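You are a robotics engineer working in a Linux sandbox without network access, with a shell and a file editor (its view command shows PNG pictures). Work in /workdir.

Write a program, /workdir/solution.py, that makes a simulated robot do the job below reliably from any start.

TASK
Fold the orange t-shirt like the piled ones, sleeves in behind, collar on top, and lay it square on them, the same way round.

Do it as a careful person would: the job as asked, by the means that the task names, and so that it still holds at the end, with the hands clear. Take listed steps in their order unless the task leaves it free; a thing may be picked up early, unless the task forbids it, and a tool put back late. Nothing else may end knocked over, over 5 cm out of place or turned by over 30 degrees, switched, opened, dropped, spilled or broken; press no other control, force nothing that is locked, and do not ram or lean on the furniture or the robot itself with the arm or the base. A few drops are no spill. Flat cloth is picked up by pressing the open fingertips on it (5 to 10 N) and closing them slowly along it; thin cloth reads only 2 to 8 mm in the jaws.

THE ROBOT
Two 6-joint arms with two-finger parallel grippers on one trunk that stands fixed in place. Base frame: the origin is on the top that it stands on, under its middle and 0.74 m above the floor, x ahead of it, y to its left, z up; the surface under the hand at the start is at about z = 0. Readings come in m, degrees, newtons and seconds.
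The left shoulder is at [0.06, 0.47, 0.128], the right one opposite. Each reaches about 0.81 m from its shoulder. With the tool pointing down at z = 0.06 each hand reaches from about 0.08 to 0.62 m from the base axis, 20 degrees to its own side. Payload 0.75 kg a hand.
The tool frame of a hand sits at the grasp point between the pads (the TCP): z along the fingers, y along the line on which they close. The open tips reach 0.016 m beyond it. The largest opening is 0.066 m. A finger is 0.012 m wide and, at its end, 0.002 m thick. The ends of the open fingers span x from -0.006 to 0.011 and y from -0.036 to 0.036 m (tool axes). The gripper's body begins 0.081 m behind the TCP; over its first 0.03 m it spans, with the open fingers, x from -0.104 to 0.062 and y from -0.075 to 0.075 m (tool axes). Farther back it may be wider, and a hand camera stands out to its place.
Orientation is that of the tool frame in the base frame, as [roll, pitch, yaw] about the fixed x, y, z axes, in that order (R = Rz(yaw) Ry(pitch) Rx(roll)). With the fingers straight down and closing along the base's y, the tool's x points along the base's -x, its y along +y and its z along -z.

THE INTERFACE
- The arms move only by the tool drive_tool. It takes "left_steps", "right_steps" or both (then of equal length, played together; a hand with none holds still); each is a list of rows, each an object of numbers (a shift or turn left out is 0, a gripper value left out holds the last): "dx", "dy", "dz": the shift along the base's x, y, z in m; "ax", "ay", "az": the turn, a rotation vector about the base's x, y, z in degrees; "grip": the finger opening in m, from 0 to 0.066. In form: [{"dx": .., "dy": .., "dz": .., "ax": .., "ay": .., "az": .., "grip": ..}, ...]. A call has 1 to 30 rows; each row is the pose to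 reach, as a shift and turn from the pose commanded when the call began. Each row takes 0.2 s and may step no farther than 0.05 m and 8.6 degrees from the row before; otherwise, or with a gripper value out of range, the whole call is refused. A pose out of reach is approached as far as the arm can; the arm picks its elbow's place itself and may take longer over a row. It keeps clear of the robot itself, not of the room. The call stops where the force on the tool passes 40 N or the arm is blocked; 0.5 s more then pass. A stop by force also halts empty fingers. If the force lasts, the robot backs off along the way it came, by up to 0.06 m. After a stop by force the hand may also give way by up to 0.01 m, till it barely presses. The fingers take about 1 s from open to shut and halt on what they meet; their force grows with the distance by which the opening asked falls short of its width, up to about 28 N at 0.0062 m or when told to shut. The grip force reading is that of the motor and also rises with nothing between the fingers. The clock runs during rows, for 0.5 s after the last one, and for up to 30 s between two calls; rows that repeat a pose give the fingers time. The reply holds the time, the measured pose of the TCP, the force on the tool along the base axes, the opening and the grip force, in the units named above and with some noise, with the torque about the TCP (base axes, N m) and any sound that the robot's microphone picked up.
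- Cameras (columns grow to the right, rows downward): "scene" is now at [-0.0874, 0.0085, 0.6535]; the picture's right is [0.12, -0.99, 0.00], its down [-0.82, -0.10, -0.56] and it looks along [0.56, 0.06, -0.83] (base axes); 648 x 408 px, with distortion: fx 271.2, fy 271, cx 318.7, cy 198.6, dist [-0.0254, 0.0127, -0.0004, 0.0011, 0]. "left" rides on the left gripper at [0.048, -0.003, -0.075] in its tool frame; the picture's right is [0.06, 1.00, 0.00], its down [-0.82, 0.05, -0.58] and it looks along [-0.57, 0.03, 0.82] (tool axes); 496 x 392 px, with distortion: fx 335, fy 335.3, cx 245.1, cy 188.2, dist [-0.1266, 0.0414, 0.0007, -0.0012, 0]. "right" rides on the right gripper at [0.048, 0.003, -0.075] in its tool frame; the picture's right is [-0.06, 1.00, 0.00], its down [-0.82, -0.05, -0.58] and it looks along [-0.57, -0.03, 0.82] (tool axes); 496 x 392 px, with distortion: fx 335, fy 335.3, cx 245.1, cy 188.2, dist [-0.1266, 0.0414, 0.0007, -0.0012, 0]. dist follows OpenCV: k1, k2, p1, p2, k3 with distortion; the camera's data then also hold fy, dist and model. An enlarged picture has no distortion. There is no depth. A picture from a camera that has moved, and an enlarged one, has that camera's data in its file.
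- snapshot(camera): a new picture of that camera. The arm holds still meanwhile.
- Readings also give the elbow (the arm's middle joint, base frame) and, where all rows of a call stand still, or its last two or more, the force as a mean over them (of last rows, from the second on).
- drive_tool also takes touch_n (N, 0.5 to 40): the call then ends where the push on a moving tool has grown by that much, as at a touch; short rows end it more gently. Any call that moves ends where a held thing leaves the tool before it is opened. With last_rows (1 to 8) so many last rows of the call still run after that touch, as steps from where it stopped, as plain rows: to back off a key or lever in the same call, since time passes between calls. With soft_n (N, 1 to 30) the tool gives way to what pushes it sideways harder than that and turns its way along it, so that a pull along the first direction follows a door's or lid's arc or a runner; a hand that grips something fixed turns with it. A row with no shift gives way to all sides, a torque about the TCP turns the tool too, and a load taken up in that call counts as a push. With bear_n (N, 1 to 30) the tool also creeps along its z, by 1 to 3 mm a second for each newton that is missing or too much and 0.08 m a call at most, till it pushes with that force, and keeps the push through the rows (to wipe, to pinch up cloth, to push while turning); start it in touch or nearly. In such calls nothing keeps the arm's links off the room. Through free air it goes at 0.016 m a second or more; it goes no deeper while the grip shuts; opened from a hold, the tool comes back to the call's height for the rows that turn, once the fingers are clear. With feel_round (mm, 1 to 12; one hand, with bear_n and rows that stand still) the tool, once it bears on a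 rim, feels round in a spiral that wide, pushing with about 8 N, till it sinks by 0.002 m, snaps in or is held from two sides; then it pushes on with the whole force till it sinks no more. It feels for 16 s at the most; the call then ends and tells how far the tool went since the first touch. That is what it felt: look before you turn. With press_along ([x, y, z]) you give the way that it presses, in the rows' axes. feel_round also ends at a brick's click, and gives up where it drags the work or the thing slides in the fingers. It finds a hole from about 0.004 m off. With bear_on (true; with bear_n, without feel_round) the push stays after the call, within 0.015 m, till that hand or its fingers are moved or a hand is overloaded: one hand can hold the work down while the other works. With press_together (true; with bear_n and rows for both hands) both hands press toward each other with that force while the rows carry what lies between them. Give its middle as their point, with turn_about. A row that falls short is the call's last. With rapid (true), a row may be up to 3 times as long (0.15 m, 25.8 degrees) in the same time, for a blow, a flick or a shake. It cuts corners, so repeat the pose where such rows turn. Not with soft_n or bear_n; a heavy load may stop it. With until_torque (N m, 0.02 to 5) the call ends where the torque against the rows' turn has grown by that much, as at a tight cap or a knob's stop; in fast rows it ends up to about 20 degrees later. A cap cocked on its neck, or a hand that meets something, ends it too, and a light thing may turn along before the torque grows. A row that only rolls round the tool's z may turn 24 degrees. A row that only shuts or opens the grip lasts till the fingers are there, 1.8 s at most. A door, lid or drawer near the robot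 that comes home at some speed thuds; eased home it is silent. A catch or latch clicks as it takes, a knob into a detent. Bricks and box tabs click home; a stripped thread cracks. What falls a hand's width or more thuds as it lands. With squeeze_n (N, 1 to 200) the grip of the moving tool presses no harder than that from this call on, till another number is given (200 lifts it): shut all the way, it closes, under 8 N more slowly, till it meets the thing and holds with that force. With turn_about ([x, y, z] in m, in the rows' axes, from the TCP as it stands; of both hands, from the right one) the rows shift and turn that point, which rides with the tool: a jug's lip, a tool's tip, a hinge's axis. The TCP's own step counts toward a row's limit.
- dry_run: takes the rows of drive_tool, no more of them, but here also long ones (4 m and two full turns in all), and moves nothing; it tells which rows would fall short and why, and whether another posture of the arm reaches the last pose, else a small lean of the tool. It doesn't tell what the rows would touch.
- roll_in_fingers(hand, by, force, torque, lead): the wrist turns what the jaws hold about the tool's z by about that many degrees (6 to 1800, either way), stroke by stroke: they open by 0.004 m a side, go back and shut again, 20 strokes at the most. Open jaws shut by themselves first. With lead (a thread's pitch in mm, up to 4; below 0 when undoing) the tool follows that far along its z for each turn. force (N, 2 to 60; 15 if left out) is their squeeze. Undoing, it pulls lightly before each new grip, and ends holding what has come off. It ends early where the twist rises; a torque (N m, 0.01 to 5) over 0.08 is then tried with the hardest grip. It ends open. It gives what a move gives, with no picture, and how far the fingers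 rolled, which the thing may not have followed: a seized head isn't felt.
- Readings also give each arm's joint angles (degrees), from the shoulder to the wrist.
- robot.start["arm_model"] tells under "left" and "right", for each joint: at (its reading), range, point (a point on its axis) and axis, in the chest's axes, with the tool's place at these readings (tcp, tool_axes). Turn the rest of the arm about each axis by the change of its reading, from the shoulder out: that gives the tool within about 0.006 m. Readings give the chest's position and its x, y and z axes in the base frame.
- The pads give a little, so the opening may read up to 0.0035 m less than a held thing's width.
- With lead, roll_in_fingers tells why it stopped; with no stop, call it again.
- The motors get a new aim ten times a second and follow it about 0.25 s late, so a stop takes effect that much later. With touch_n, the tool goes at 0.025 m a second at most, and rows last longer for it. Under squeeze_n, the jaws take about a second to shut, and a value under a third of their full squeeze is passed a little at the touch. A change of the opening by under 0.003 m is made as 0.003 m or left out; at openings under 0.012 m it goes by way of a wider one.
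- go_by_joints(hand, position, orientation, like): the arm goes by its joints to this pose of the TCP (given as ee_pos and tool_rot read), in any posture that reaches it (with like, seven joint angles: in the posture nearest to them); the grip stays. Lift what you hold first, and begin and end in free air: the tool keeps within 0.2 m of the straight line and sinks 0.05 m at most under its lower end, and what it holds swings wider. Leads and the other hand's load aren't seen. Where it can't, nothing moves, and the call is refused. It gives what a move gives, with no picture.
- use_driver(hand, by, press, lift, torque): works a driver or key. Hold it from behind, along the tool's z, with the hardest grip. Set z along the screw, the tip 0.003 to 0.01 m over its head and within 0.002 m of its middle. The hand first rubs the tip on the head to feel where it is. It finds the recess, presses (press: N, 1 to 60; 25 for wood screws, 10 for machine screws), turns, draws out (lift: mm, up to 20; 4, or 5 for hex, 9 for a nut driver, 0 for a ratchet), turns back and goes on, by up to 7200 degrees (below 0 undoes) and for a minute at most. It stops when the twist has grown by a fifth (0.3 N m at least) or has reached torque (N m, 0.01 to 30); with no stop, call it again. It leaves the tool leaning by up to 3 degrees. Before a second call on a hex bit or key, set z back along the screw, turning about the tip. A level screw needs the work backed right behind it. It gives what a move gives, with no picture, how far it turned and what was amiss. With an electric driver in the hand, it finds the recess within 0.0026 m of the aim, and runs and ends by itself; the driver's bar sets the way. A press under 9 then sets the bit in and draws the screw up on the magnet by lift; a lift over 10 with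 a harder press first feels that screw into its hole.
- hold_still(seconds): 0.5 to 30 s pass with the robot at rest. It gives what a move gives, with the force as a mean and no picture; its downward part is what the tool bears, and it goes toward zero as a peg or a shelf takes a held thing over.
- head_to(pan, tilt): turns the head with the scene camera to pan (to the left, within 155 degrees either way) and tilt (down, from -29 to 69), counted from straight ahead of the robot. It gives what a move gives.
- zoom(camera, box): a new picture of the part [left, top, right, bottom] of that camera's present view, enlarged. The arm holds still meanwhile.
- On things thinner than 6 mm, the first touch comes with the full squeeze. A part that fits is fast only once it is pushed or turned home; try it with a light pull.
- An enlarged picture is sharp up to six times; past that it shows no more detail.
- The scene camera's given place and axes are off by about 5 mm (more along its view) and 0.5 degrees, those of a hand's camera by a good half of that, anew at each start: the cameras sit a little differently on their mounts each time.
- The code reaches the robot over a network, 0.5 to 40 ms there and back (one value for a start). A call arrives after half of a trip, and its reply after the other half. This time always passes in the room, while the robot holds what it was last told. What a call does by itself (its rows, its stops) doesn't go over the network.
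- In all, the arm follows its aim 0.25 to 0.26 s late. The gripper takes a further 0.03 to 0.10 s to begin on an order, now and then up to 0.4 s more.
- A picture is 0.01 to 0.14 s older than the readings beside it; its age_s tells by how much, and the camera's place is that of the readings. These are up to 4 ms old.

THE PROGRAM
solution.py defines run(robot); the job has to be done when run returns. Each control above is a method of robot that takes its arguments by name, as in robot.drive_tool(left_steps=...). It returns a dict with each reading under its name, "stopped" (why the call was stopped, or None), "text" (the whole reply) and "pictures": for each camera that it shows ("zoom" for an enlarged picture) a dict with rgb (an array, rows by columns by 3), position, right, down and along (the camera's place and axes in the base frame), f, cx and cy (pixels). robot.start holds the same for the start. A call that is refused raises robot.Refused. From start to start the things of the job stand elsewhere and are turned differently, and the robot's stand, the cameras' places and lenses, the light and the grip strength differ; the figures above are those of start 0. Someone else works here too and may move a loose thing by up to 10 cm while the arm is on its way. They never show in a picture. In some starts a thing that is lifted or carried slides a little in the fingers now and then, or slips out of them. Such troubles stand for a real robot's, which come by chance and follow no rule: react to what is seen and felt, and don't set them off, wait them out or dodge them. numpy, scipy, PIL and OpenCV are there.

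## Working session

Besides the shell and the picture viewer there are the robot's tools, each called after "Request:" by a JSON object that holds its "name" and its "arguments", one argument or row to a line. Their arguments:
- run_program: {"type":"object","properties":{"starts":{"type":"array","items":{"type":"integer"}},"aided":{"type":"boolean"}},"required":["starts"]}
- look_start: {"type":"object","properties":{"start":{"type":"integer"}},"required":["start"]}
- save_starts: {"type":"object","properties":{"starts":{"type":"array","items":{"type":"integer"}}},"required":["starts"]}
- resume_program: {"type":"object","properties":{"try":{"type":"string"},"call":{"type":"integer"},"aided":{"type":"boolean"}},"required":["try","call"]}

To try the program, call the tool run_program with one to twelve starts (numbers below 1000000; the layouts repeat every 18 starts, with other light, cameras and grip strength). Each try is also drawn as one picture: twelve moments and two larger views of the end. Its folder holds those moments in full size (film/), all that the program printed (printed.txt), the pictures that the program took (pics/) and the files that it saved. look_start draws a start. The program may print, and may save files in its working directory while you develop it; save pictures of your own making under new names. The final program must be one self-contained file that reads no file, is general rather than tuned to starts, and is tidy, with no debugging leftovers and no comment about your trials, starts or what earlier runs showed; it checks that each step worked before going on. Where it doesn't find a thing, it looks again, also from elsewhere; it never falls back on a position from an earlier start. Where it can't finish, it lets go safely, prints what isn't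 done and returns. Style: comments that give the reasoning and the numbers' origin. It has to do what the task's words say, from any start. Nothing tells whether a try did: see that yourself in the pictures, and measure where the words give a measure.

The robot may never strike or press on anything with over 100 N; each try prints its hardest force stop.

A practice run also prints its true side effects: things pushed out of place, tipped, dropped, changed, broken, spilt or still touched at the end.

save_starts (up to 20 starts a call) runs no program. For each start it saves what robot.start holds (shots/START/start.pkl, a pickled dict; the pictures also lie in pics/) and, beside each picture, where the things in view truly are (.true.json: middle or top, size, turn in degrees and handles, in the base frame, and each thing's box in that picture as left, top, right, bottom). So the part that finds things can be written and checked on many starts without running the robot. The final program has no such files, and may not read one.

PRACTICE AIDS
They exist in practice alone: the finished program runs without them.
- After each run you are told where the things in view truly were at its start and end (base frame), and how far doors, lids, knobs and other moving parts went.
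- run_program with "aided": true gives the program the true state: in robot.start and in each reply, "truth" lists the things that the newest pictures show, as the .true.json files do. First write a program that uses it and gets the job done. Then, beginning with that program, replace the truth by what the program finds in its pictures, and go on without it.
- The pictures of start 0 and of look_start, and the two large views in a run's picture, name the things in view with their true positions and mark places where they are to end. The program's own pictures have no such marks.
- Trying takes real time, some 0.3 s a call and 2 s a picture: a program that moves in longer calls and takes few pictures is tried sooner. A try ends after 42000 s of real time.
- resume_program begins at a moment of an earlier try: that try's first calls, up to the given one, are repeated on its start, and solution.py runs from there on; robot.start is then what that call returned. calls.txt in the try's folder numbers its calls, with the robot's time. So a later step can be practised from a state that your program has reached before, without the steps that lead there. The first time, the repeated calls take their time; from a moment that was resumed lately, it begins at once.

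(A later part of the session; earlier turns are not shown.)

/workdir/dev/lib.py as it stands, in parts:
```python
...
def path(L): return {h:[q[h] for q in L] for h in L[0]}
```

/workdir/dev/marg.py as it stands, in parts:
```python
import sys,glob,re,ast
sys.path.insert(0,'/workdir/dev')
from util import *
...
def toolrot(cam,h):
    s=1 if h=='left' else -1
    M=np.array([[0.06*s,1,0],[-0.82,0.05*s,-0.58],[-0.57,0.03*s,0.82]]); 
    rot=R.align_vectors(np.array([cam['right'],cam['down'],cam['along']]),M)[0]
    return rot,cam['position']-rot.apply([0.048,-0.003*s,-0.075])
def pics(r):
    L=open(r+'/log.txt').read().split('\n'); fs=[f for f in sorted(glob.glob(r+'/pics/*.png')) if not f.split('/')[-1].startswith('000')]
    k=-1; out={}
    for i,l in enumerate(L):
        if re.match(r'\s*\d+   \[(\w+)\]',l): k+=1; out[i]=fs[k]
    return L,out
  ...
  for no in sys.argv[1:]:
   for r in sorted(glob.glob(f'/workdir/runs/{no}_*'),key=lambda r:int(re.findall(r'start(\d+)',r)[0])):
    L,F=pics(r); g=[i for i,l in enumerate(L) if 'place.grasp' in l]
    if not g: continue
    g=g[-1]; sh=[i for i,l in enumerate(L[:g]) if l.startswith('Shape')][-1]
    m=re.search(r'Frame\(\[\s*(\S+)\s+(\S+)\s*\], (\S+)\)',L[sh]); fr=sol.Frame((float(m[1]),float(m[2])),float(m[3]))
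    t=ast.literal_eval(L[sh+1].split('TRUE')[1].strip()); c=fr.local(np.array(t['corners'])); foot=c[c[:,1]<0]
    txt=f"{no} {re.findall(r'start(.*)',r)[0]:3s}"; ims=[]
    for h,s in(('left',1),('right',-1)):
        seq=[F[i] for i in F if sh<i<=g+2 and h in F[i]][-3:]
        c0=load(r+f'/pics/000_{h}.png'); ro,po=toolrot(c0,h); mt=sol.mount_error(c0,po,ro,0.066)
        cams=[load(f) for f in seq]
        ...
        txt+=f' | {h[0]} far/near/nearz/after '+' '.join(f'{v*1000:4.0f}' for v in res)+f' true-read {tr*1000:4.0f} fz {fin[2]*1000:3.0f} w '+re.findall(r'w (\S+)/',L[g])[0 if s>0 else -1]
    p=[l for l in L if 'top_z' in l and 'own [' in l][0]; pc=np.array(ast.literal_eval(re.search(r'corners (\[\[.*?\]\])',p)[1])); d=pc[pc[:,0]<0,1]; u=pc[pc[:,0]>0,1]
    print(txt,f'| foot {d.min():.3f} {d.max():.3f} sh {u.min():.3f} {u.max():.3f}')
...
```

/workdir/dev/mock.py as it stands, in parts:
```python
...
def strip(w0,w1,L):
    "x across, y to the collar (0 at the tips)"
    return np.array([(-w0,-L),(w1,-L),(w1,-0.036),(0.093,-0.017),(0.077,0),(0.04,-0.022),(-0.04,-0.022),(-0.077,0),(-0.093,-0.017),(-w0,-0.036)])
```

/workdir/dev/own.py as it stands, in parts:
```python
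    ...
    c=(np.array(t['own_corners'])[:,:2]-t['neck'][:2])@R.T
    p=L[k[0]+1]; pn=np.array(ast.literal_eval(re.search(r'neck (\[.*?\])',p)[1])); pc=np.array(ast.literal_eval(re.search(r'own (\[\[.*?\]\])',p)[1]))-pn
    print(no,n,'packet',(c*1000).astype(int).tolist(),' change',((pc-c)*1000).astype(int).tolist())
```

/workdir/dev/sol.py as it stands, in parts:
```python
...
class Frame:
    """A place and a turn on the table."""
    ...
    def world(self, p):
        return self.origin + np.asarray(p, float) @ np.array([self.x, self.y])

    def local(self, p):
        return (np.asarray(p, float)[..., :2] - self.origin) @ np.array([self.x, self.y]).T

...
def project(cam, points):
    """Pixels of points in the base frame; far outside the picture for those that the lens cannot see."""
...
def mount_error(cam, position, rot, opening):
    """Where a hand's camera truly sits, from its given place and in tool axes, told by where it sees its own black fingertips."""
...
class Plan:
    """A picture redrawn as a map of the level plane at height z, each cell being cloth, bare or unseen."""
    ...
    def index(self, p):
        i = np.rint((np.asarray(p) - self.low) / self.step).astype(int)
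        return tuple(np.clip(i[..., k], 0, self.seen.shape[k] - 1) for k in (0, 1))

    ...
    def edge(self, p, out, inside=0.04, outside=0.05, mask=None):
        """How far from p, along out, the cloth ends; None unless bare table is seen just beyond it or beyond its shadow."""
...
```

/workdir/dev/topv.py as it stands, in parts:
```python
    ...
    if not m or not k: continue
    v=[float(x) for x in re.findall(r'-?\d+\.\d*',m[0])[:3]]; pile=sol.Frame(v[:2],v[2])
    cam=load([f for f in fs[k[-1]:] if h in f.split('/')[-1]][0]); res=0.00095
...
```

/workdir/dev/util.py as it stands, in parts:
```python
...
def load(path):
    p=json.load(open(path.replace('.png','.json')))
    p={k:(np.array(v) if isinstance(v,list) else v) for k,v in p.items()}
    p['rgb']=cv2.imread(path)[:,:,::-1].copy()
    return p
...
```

View /workdir/view/t2.png

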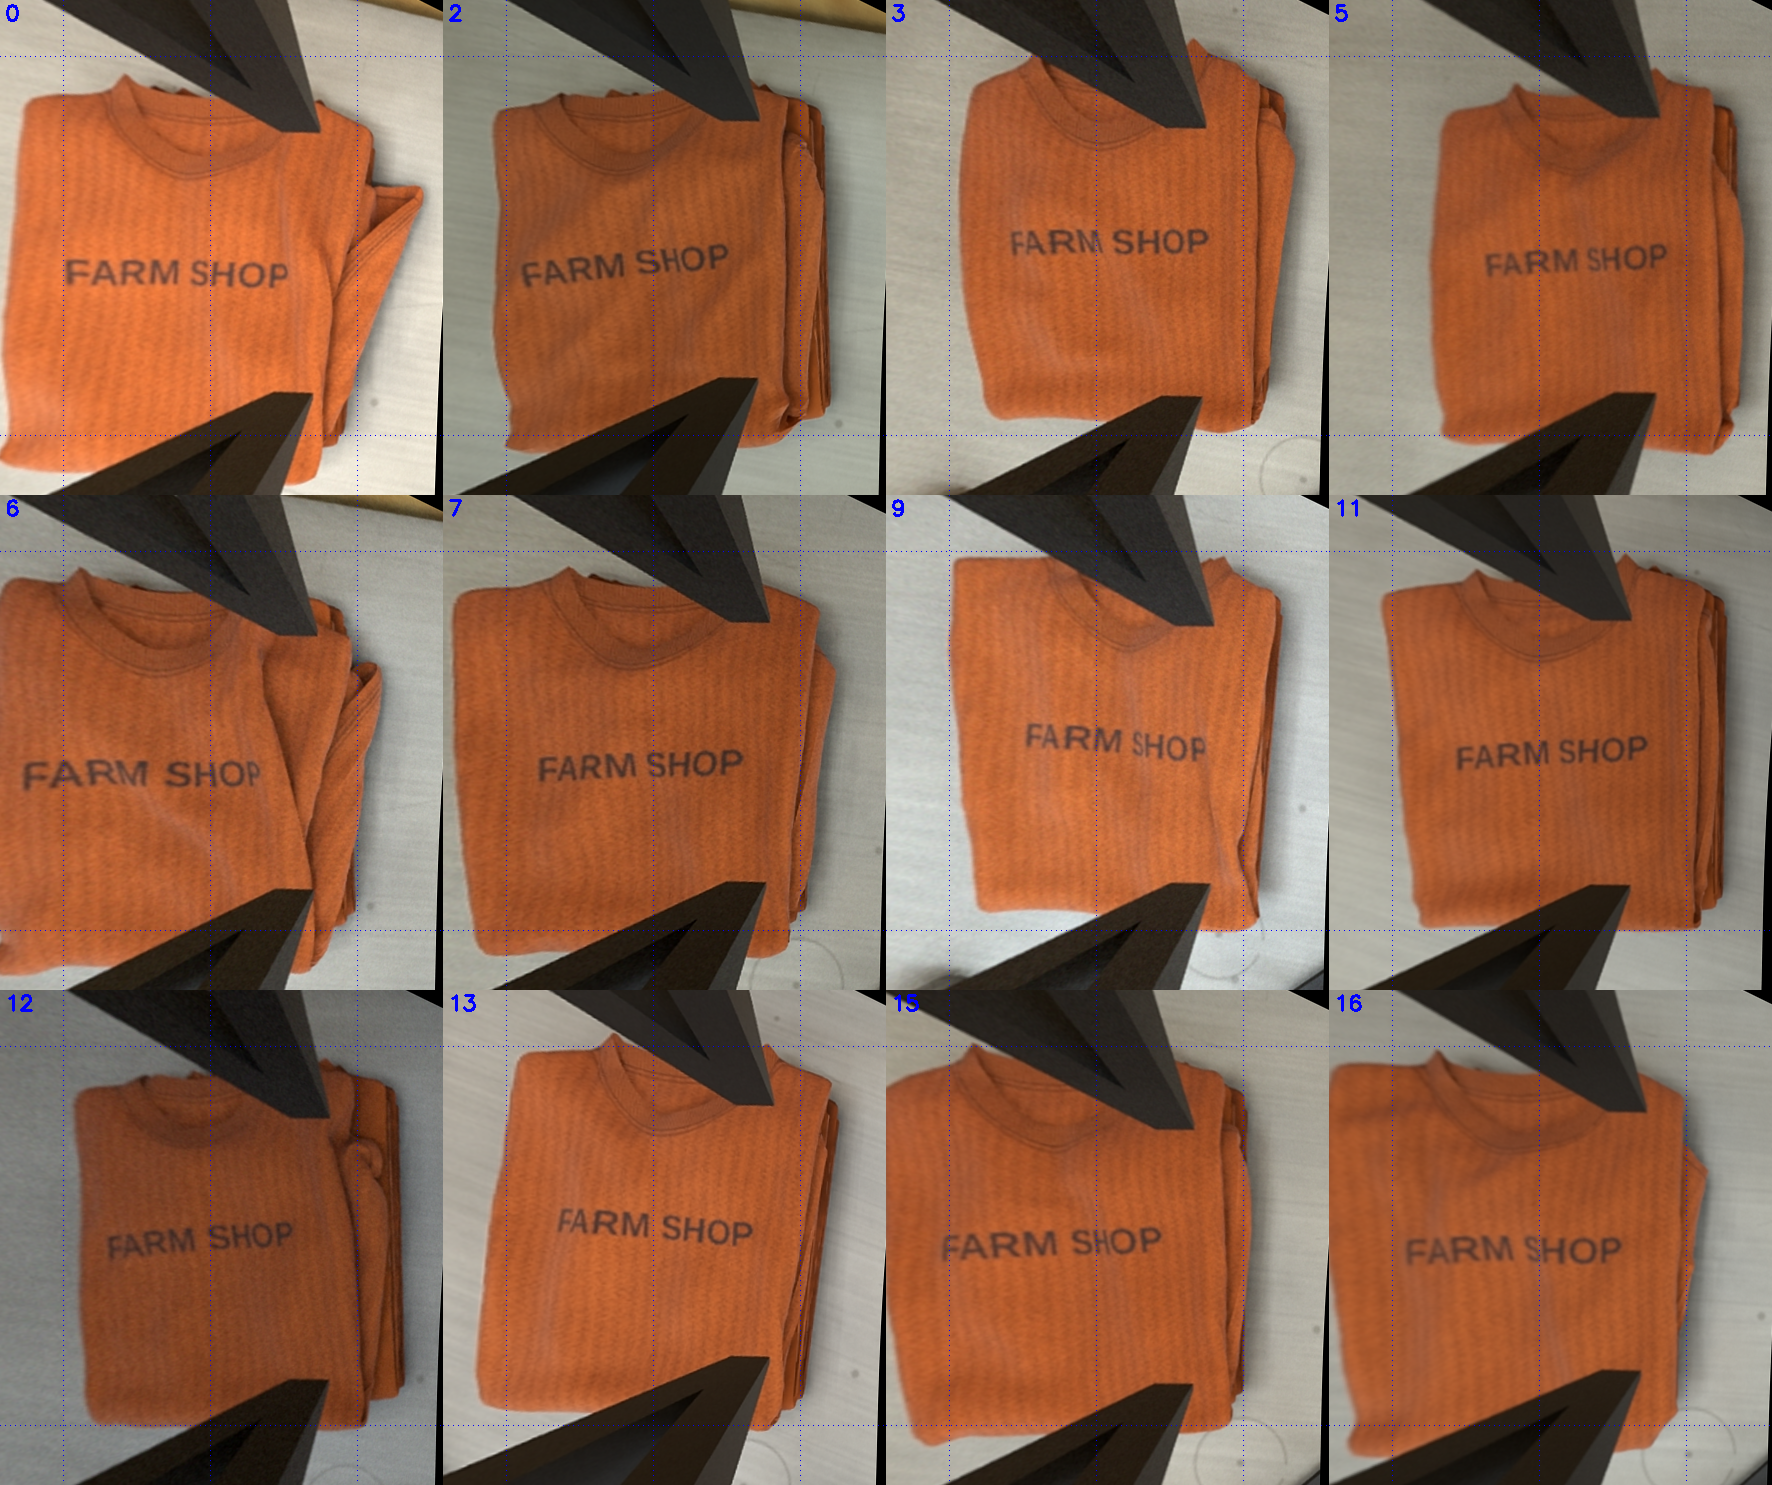

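View /workdir/view/t.png

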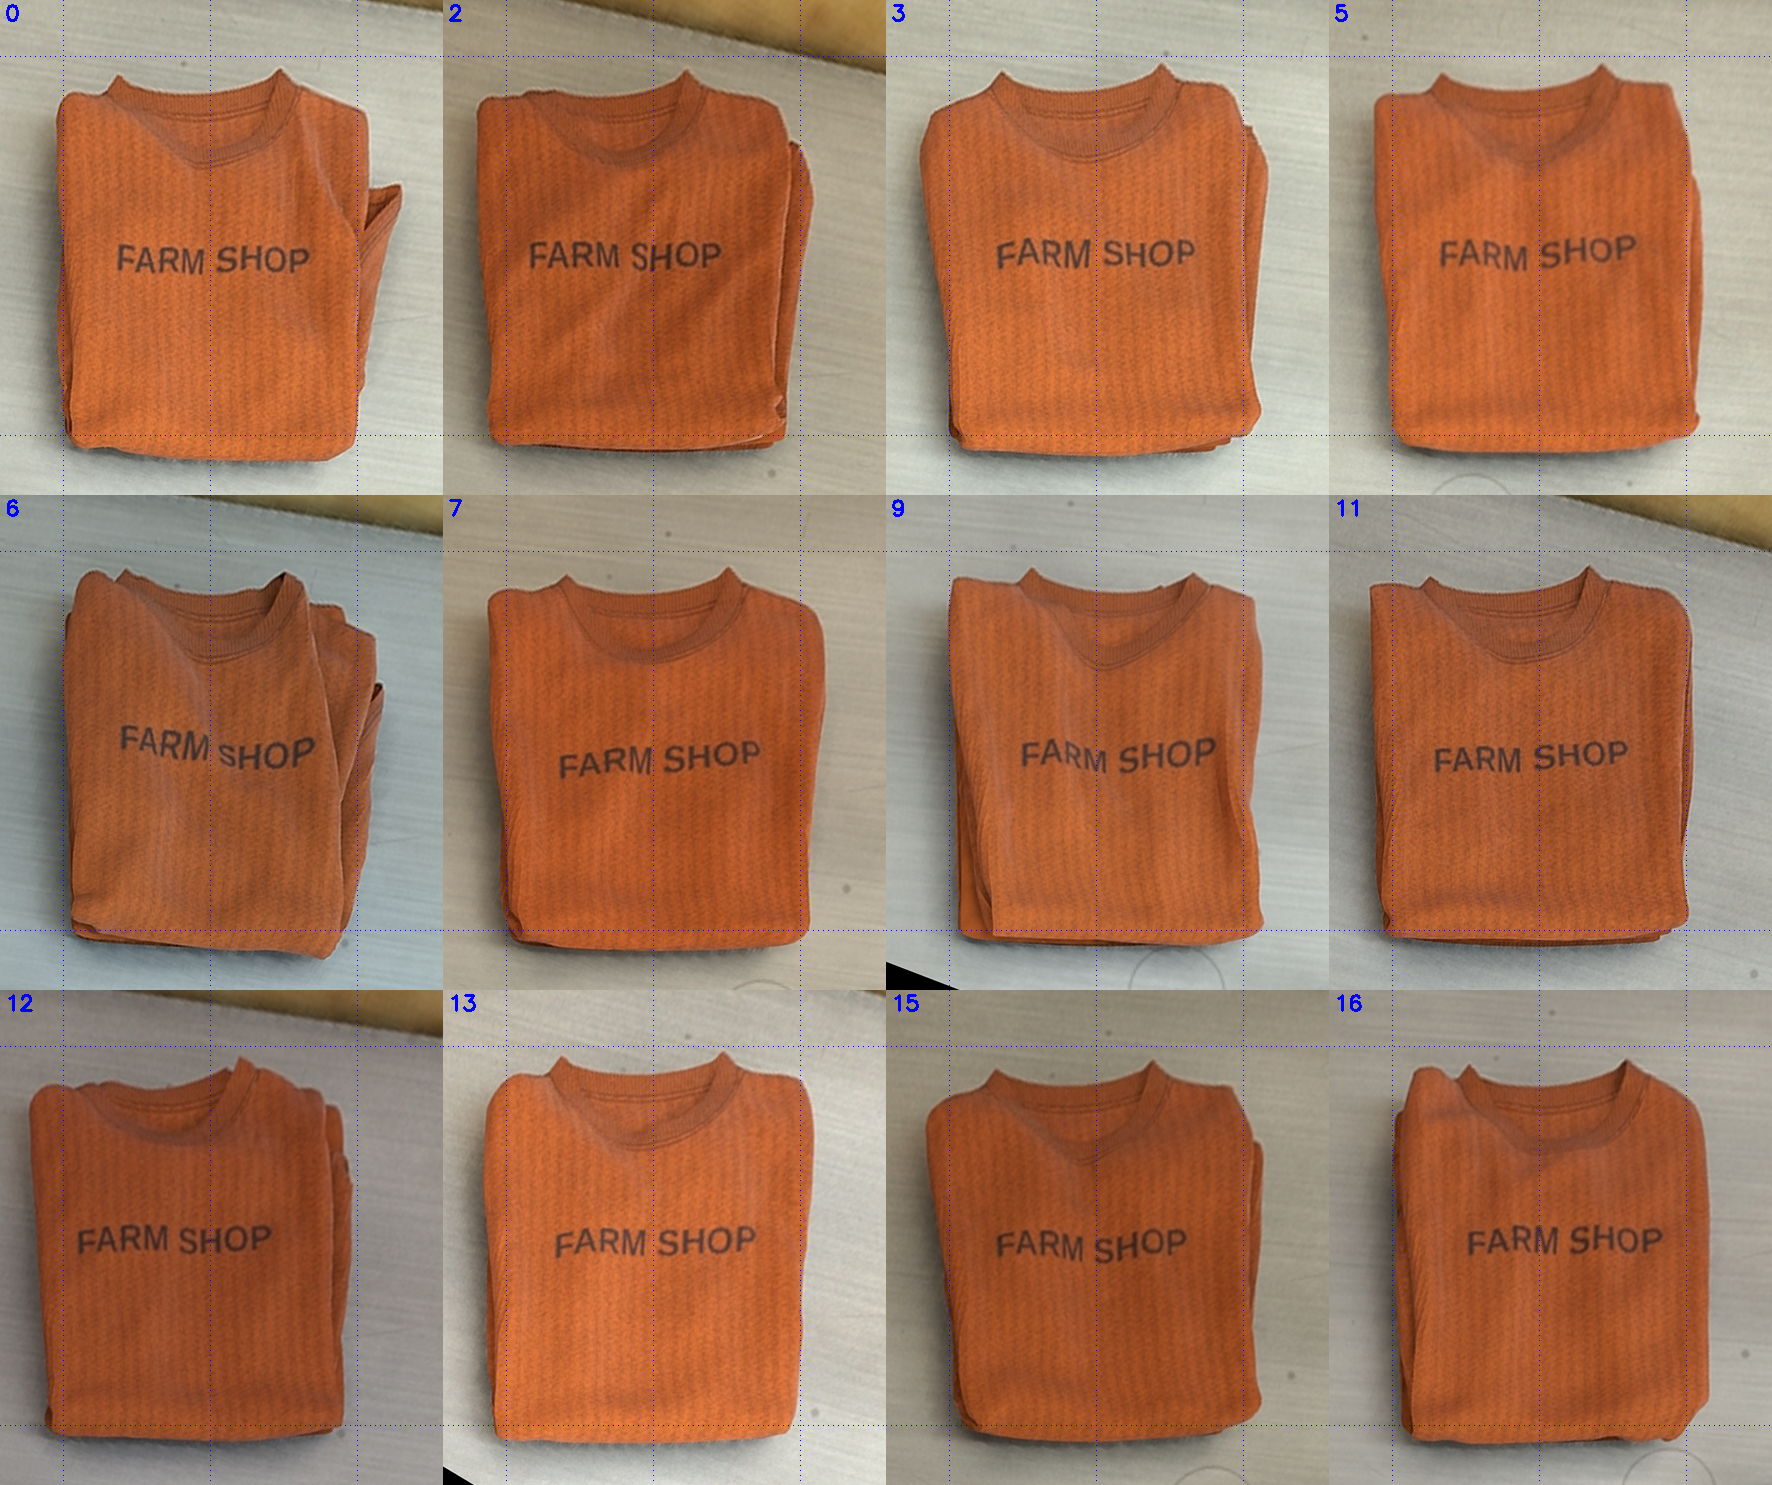

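```bash
cd /workdir; python dev/topv.py 017 right 0.055; cp view/t.png view/t2.png; python dev/topv.py 017 zoom 0.06; python - <<'EOF'
import cv2,numpy as np
a=cv2.imread('/workdir/view/t2.png'); b=cv2.imread('/workdir/view/t.png')
cv2.imwrite('/workdir/view/t.png',cv2.resize(np.hstack([a,b]),None,fx=0.6,fy=0.6,interpolation=cv2.INTER_AREA))
EOF
```

```text
(no output)
```

View /workdir/view/t.png

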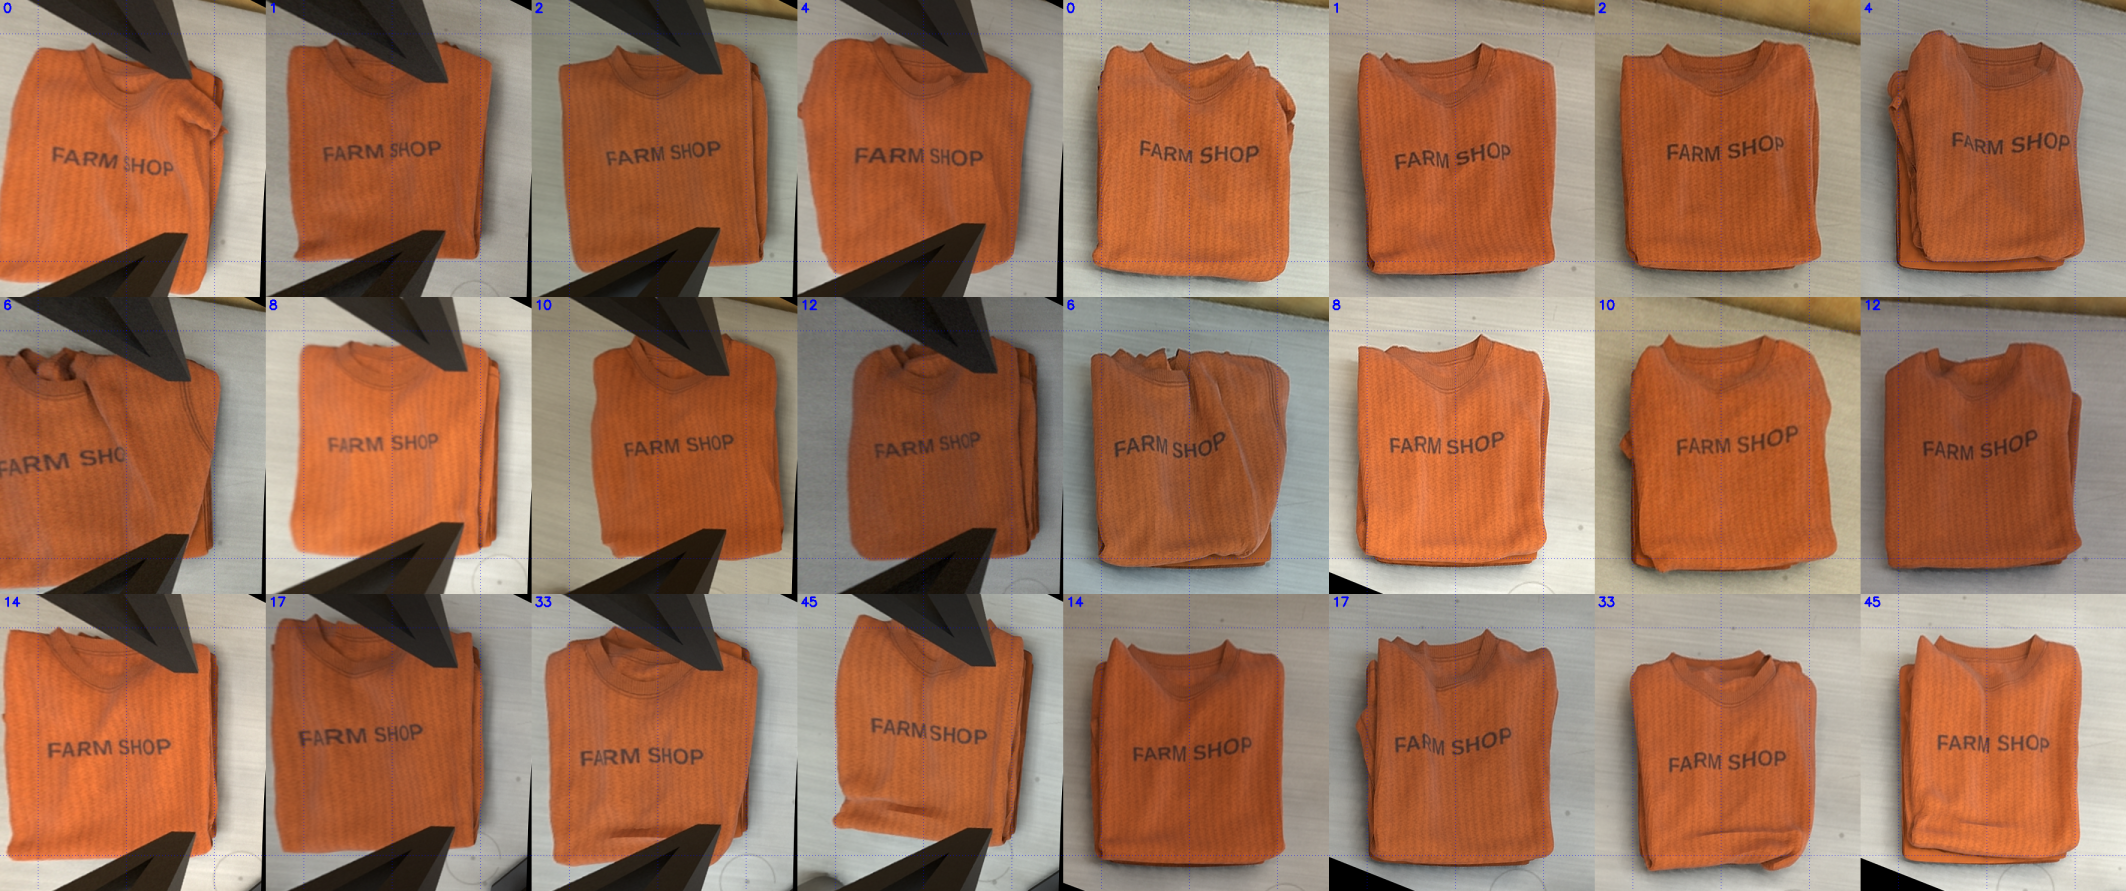

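```bash
cd /workdir; cat > dev/marg2.py <<'EOF'
import sys,glob,re,ast
sys.path.insert(0,'/workdir/dev')
from util import *
import sol
from marg import toolrot,pics
ims=[]
for no in sys.argv[1:]:
   for r in sorted(glob.glob(f'/workdir/runs/{no}_*'),key=lambda r:int(re.findall(r'start(\d+)',r)[0])):
    L,F=pics(r); g=[i for i,l in enumerate(L) if 'place.grasp' in l]
    if not g: continue
    g=g[-1]; sh=[i for i,l in enumerate(L[:g]) if l.startswith('Shape')][-1]
    m=re.search(r'Frame\(\[\s*(\S+)\s+(\S+)\s*\], (\S+)\)',L[sh]); fr=sol.Frame((float(m[1]),float(m[2])),float(m[3]))
    t=ast.literal_eval(L[sh+1].split('TRUE')[1].strip()); c=fr.local(np.array(t['corners'])); foot=c[c[:,1]<0]
    txt=f"{no} {re.findall(r'start(.*)',r)[0]:3s}"; h,s='left',1
    seq=[F[i] for i in F if sh<i<=g+2 and h in F[i]][-3:]
    c0=load(r+f'/pics/000_{h}.png'); ro,po=toolrot(c0,h); mt=sol.mount_error(c0,po,ro,0.066)
    cams=[load(f) for f in seq]
    for cam in cams: cam['tool']=toolrot(cam,h); cam['position']=cam['position']+cam['tool'][0].apply(mt)
    rot,pos=cams[2]['tool']; fin=pos+rot.apply(sol.CORNER)
    for cam in cams[:2]:
        pl=sol.Plan(cam,0.006,fin[:2]-0.14,fin[:2]+0.14,0.001)
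        uv=sol.project(cam,np.dstack([pl.xy,np.full(pl.seen.shape,0.006)])); sm=cv2.GaussianBlur(cam['rgb'].astype(np.float32),(0,0),0.8)
        rgb=cv2.remap(sm,uv[...,0],uv[...,1],cv2.INTER_LINEAR); v=rgb.max(-1)/np.percentile(sm.max(-1),90); idx=np.log(rgb+8)@[1,-1.5,0.5]
        e0=[pl.edge(fin[:2]+d*fr.y,s*fr.x,0.04,0.09) for d in (0.01,0.02,0.03)]
        vis=np.zeros(v.shape+(3,),np.uint8); vis[...,2]=np.where(idx>0.12,255,0); vis[...,1]=np.where(v>0.42,200,np.where(v>0.3,120,np.where(v>0.2,60,0))); vis[...,0]=np.where(v>0.01,0,255)
        pl.seen=v>0.2; pl.cloth=pl.seen&(idx>0.12)
        e1=[pl.edge(fin[:2]+d*fr.y,s*fr.x,0.04,0.09) for d in (0.01,0.02,0.03)]
        txt+=' | '+' '.join('  - ' if x is None else f'{x*1000:4.0f}' for x in e0)+' :'+' '.join('  - ' if x is None else f'{x*1000:4.0f}' for x in e1)
        ims.append(vis[::-1,::-1][50:190,70:210])
    print(txt,f'true {(foot[:,0].max()-fr.local(fin)[0])*1000:.0f}')
cv2.imwrite('/workdir/view/t.png',np.vstack([np.hstack(ims[i:i+12]) for i in range(0,len(ims)-11,12)]))
EOF
python dev/marg2.py 017 019
```

```text
017 0   |   22   21   19 :  23   22   21 |   24   24   21 :  25   24   22 true 31
017 1   |   34   41   37 :  42   42   43 |   39   40   41 :  40   40   41 true 34
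017 2   |   -    -    -  :  29   27   26 |   -    -    -  :  26   25   24 true 13
017 4   |   17   19   21 :  20   20   22 |   18   20   21 :  19   20   22 true 16
017 6   |   51   53   55 :  52   55   56 |   53   -    -  :  53   56   58 true 59
017 8   |   -    64   68 :  67   68   69 |   64   -    -  :  65   65   66 true 62
017 10  |   17   -    -  :  18   19   19 |   17   -    -  :  19   20   21 true 15
017 12  |   50   -    52 :  52   54   54 |   53   52   53 :  54   55   55 true 50
017 14  |   32   38   40 :  38   39   41 |   34   35   36 :  35   36   36 true 35
017 17  |   41   51   50 :  52   52   52 |   51   51   50 :  52   52   51 true 49
017 33  |   -    -    -  :  39   39   39 |   -    -    -  :  36   36   37 true 27
017 45  |   -    74   73 :  76   74   74 |   -    -    -  :  -    -    -  true 74
019 0   |   14   15   17 :  18   17   18 |   13   16   18 :  21   20   19 true 24
019 2   |   25   25   24 :  32   31   30 |   29   28   27 :  29   28   27 true 22
019 3   |   21   22   23 :  22   23   23 |   22   22   23 :  22   23   23 true 18
019 5   |   36   36   36 :  37   37   37 |   34   35   34 :  35   35   35 true 32
019 6   |   10   11   11 :  11   12   12 |   13   13   13 :  13   14   14 true 15
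019 7   |   -    11   13 :  16   17   18 |   13   15   -  :  14   16   16 true 6
019 9   |    9    8    7 :  10    9    9 |    7    5    5 :   7    6    6 true 10
019 11  |   21   22   22 :  23   23   23 |   14   -    -  :  21   20   19 true 23
019 12  |   27   28   28 :  34   35   34 |   -    -    -  :  33   33   33 true 27
019 13  |   29   30   28 :  29   33   35 |   26   -    -  :  26   30   30 true 28
019 15  |   11   -    -  :  11   14   15 |    9   10   10 :  11   11   12 true -4
019 16  |   10   10   12 :  11   11   13 |   11   -    17 :  19   18   18 true 24
```

View /workdir/view/t.png

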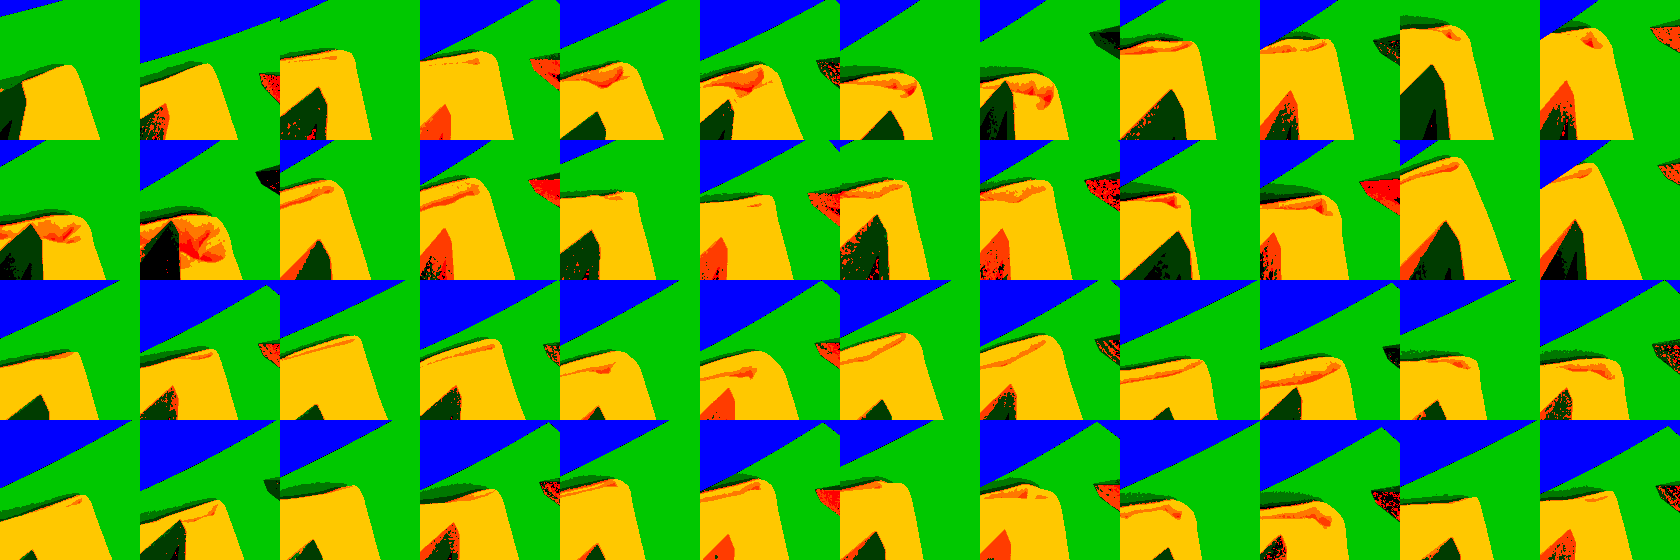

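```bash
cd /workdir; cat > dev/seen.py <<'EOF'
import sys,glob,re,numpy as np
arch={'017':{0:2,1:0,2:0,4:1,6:2,8:1,10:-1,12:0,14:0,17:0,33:3,45:1},'019':{0:2,2:1,3:0,5:0,6:3,7:2,9:0,11:0,12:0,13:0,15:0,16:2}}
for no in sys.argv[1:]:
  for r in sorted(glob.glob(f'/workdir/runs/{no}_*'),key=lambda r:int(re.findall(r'start(\d+)',r)[0])):
    n=int(re.findall(r'start(\d+)',r)[0]); T=open(r+'/log.txt').read()
    c=re.findall(r'collar line (\S+) \[([^\]]*)\]',T)[-2:]; v=[np.median(np.array(x[1].split(),float)) if x[1].strip() else np.nan for x in c]
    seg=T[:T.index('halve.grasp')]; tl=re.findall(r'aim (\w+) near \S+ tilt (\S+)',seg)[-2:]
    print(no,n,'arch',arch.get(no,{}).get(n),'seen L %.0f R %.0f diff %.0f'%(v[0]*1000,v[1]*1000,(v[1]-v[0])*1000),'stray',re.findall(r'strays.*\] (\S+)',T)[-1],tl)
EOF
python dev/seen.py 017 019 | sort -k4 -n
cat > dev/laid.py <<'EOF'
import sys,glob,re,ast
sys.path.insert(0,'/workdir/dev')
from util import *
import sol
from scipy import ndimage
from marg import pics
for no in sys.argv[1:]:
   for r in sorted(glob.glob(f'/workdir/runs/{no}_*'),key=lambda r:int(re.findall(r'start(\d+)',r)[0])):
    L,F=pics(r); k=[i for i,l in enumerate(L) if l.startswith('PLACED')]
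    rel=[i for i,l in enumerate(L) if 'place.release' in l]
    if not k or not rel: continue
    v=[float(x) for x in re.findall(r'-?\d+\.\d*',L[k[0]])[:3]]; pile=sol.Frame(v[:2],v[2])
    i=[i for i in F if i<rel[0] and 'scene' in F[i]][-1]; cam=load(F[i]); plan=sol.Plan(cam,0.06)
    e=lambda p,d,a,b:plan.edge(pile.world(p),d,a,b)
    us=np.arange(-0.15,0.151,0.004); head=np.array([e((0.15,u),pile.x,0.06,0.06) for u in us],float)+0.15
    gap=round(0.154/0.004); hd=np.nan_to_num(head,nan=0.09); peak=ndimage.maximum_filter1d(hd,5)
    sc=[peak[k]+peak[k+gap]-np.median(hd[k+8:k+gap-8]) for k in range(len(us)-gap)]; j=int(np.argmax(ndimage.uniform_filter1d(np.array(sc),5,mode='nearest')))
    xs=np.arange(0.0,0.15,0.02)
    le=np.array([e((x,0.14),pile.y,0.06,0.08) for x in xs],float)+0.14; ri=-np.array([e((x,-0.14),-pile.y,0.06,0.09) for x in xs],float)-0.14
    p=L[k[0]+1]; pn=ast.literal_eval(re.search(r'neck (\[.*?\])',p)[1]); pc=np.array(ast.literal_eval(re.search(r'corners (\[\[.*?\]\])',p)[1])); u=pc[pc[:,0]>0,1]
    f=lambda a:' '.join('  - ' if np.isnan(x) else f'{x*1000:4.0f}' for x in a)
    print(no,re.findall(r'start(.*)',r)[0].ljust(2),f'collar {(us[j]+0.077)*1000:4.0f} tips {(peak[j]+peak[j+gap])*500:4.0f} true neck {pn[1]*1000:4.0f} x {pn[0]*1000:.0f} | L',f(le),f'true {u.max()*1000:.0f} | R',f(ri),f'true {u.min()*1000:.0f}')
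EOF
python dev/laid.py 017 019
```

```text
017 10 arch -1 seen L 0 R 11 diff 11 stray -2.1 [('left', '2.3'), ('right', '1.7')]
017 1 arch 0 seen L -11 R 15 diff 26 stray 2.9 [('left', '0.0'), ('right', '0.6')]
017 12 arch 0 seen L -6 R -7 diff -1 stray 6.6 [('left', '-2.3'), ('right', '1.7')]
017 14 arch 0 seen L -7 R 3 diff 10 stray 2.8 [('left', '4.6'), ('right', '-2.3')]
017 17 arch 0 seen L 7 R 28 diff 22 stray 8.2 [('left', '-0.6'), ('right', '-4.6')]
017 2 arch 0 seen L -4 R -12 diff -8 stray 6.4 [('left', '0.6'), ('right', '0.6')]
019 11 arch 0 seen L -12 R -16 diff -4 stray 4.4 [('left', '3.4'), ('right', '1.7')]
019 12 arch 0 seen L -16 R -8 diff 8 stray 5.8 [('left', '-2.3'), ('right', '2.3')]
019 13 arch 0 seen L 6 R -13 diff -18 stray 2.2 [('left', '-0.6'), ('right', '1.7')]
019 15 arch 0 seen L 12 R 8 diff -5 stray 3.4 [('left', '-2.9'), ('right', '-2.9')]
019 3 arch 0 seen L -12 R 12 diff 24 stray -2.6 [('left', '-1.7'), ('right', '0.0')]
019 5 arch 0 seen L -10 R -15 diff -5 stray -0.5 [('left', '0.0'), ('right', '4.6')]
019 9 arch 0 seen L -22 R 5 diff 28 stray -3.5 [('left', '3.4'), ('right', '-0.6')]
017 4 arch 1 seen L -13 R -0 diff 12 stray 4.6 [('left', '1.7'), ('right', '-1.7')]
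017 45 arch 1 seen L -16 R 16 diff 32 stray -1.0 [('left', '3.4'), ('right', '0.0')]
017 8 arch 1 seen L -7 R 0 diff 7 stray 4.2 [('left', '0.6'), ('right', '1.1')]
019 2 arch 1 seen L -14 R -14 diff 0 stray -1.1 [('left', '-1.1'), ('right', '1.7')]
017 0 arch 2 seen L -23 R -5 diff 18 stray 2.8 [('left', '0.0'), ('right', '-1.1')]
017 6 arch 2 seen L 7 R -2 diff -8 stray 10.1 [('left', '1.7'), ('right', '-4.0')]
019 0 arch 2 seen L 13 R -16 diff -29 stray 4.8 [('left', '0.6'), ('right', '-1.1')]
019 16 arch 2 seen L 30 R 2 diff -28 stray 4.9 [('left', '-1.1'), ('right', '-3.4')]
019 7 arch 2 seen L 8 R -11 diff -19 stray 4.6 [('left', '-0.6'), ('right', '-0.6')]
017 33 arch 3 seen L 13 R 11 diff -2 stray 9.5 [('left', '-1.7'), ('right', '-2.9')]
019 6 arch 3 seen L 7 R -11 diff -18 stray 5.7 [('left', '0.6'), ('right', '-4.6')]
017 0  collar   -9 tips  156 true neck  -13 x 139 | L  148  148  149  149  148  145  140  135 true 126 | R -161 -163 -161 -163 -158 -143 -126  -95 true -150
017 1  collar   35 tips  168 true neck   37 x 150 | L  149  150  150  151  151  150  148  144 true 157 | R -159 -160 -160 -161 -162 -161 -159 -148 true -152
017 2  collar    7 tips  166 true neck    0 x 163 | L  161  163  163  163  163  162  160  156 true 154 | R -156 -156 -156 -155 -151 -148 -146 -140 true -137
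017 4  collar   -5 tips  175 true neck  -20 x 162 | L  145  147  153  157  157  157  145  123 true 109 | R -145 -147 -147 -150 -151 -150 -144 -130 true -178
017 6  collar   39 tips  146 true neck   38 x 152 | L  153  154  154  156  155  157  157  147 true 155 | R -152 -151 -152 -153 -156 -156 -141   -  true -170
017 8  collar   31 tips  161 true neck   27 x 167 | L  155  156  157  156  157  157  155  154 true 153 | R -144 -146 -147 -149 -148 -144 -139 -129 true -133
017 10 collar    7 tips  170 true neck    7 x 156 | L  161  150  148  148  146  145  139  129 true 125 | R -166 -166 -172 -174 -170 -164 -157 -147 true -147
017 12 collar   15 tips  162 true neck   18 x 151 | L  165  164  164  164  163  162  153  127 true 153 | R -147 -148 -150 -151 -146 -130 -127 -119 true -129
017 14 collar   23 tips  163 true neck   18 x 153 | L  159  160  158  156  154  154  149  124 true 156 | R -150 -151 -151 -152 -152 -152 -149 -129 true -137
017 17 collar   23 tips  167 true neck   22 x 164 | L  153  160  152  143  143  143  139  124 true 125 | R -148 -153 -157 -161 -160 -158 -155 -147 true -144
017 33 collar   -1 tips  143 true neck   -3 x 137 | L  137  138  139  142  145  146  138   96 true 142 | R -147 -148 -150 -150 -153 -151 -131   -  true -164
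017 45 collar   11 tips  167 true neck    0 x 161 | L  138  139  139  140  140  140  134  111 true 113 | R -143 -144 -146 -148 -150 -149 -149 -144 true -132
019 0  collar   15 tips  159 true neck    7 x 153 | L  144  146  147  148  149  148  147  140 true 129 | R -169 -174 -179 -151 -149 -149 -146 -110 true -202
019 2  collar   43 tips  155 true neck   33 x 160 | L  168  168  169  169  170  169  169  159 true 164 | R -146 -149 -152 -150 -144 -132 -123 -104 true -127
019 3  collar   15 tips  163 true neck    3 x 154 | L  161  163  166  168  168  165  160  120 true 151 | R -156 -158 -161 -162 -159 -150 -136 -126 true -136
019 5  collar   15 tips  165 true neck   13 x 162 | L  156  158  161  159  159  159  159  150 true 159 | R -155 -155 -154 -150 -144 -142 -134 -128 true -124
019 6  collar    3 tips  157 true neck    1 x 155 | L  140  141  143  144  142  139  135  130 true 118 | R -156 -159 -161 -156 -154 -148 -125  -87 true -181
019 7  collar    7 tips  158 true neck    2 x 152 | L  156  158  159  160  159  160  160  151 true 159 | R -159 -164 -165 -164 -162 -160 -154 -120 true -159
019 9  collar  -17 tips  157 true neck  -17 x 150 | L  140  143  145  146  146  144  144  142 true 140 | R -150 -152 -154 -156 -155 -152 -150 -133 true -149
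019 11 collar   31 tips  157 true neck   14 x 160 | L  159  160  161  162  162  163  162  162 true 158 | R -146 -146 -145 -145 -144 -144 -140 -121 true -137
019 12 collar   39 tips  158 true neck   33 x 167 | L  168  170  172  174  175  175  175  164 true 163 | R -136 -136 -137 -133 -130 -128 -123 -106 true -122
019 13 collar   11 tips  170 true neck    2 x 168 | L  161  163  165  164  164  162  160  150 true 151 | R -141 -143 -145 -148 -149 -149 -147 -142 true -146
019 15 collar   23 tips  160 true neck   17 x 161 | L  154  157  161  164  166  166  158  116 true 159 | R -156 -157 -158 -158 -157 -147 -139 -129 true -131
019 16 collar   -5 tips  166 true neck   -5 x 154 | L  137  137  139  140  140  138  133  127 true 129 | R -161 -162 -161 -160 -158 -157 -151 -135 true -151
```

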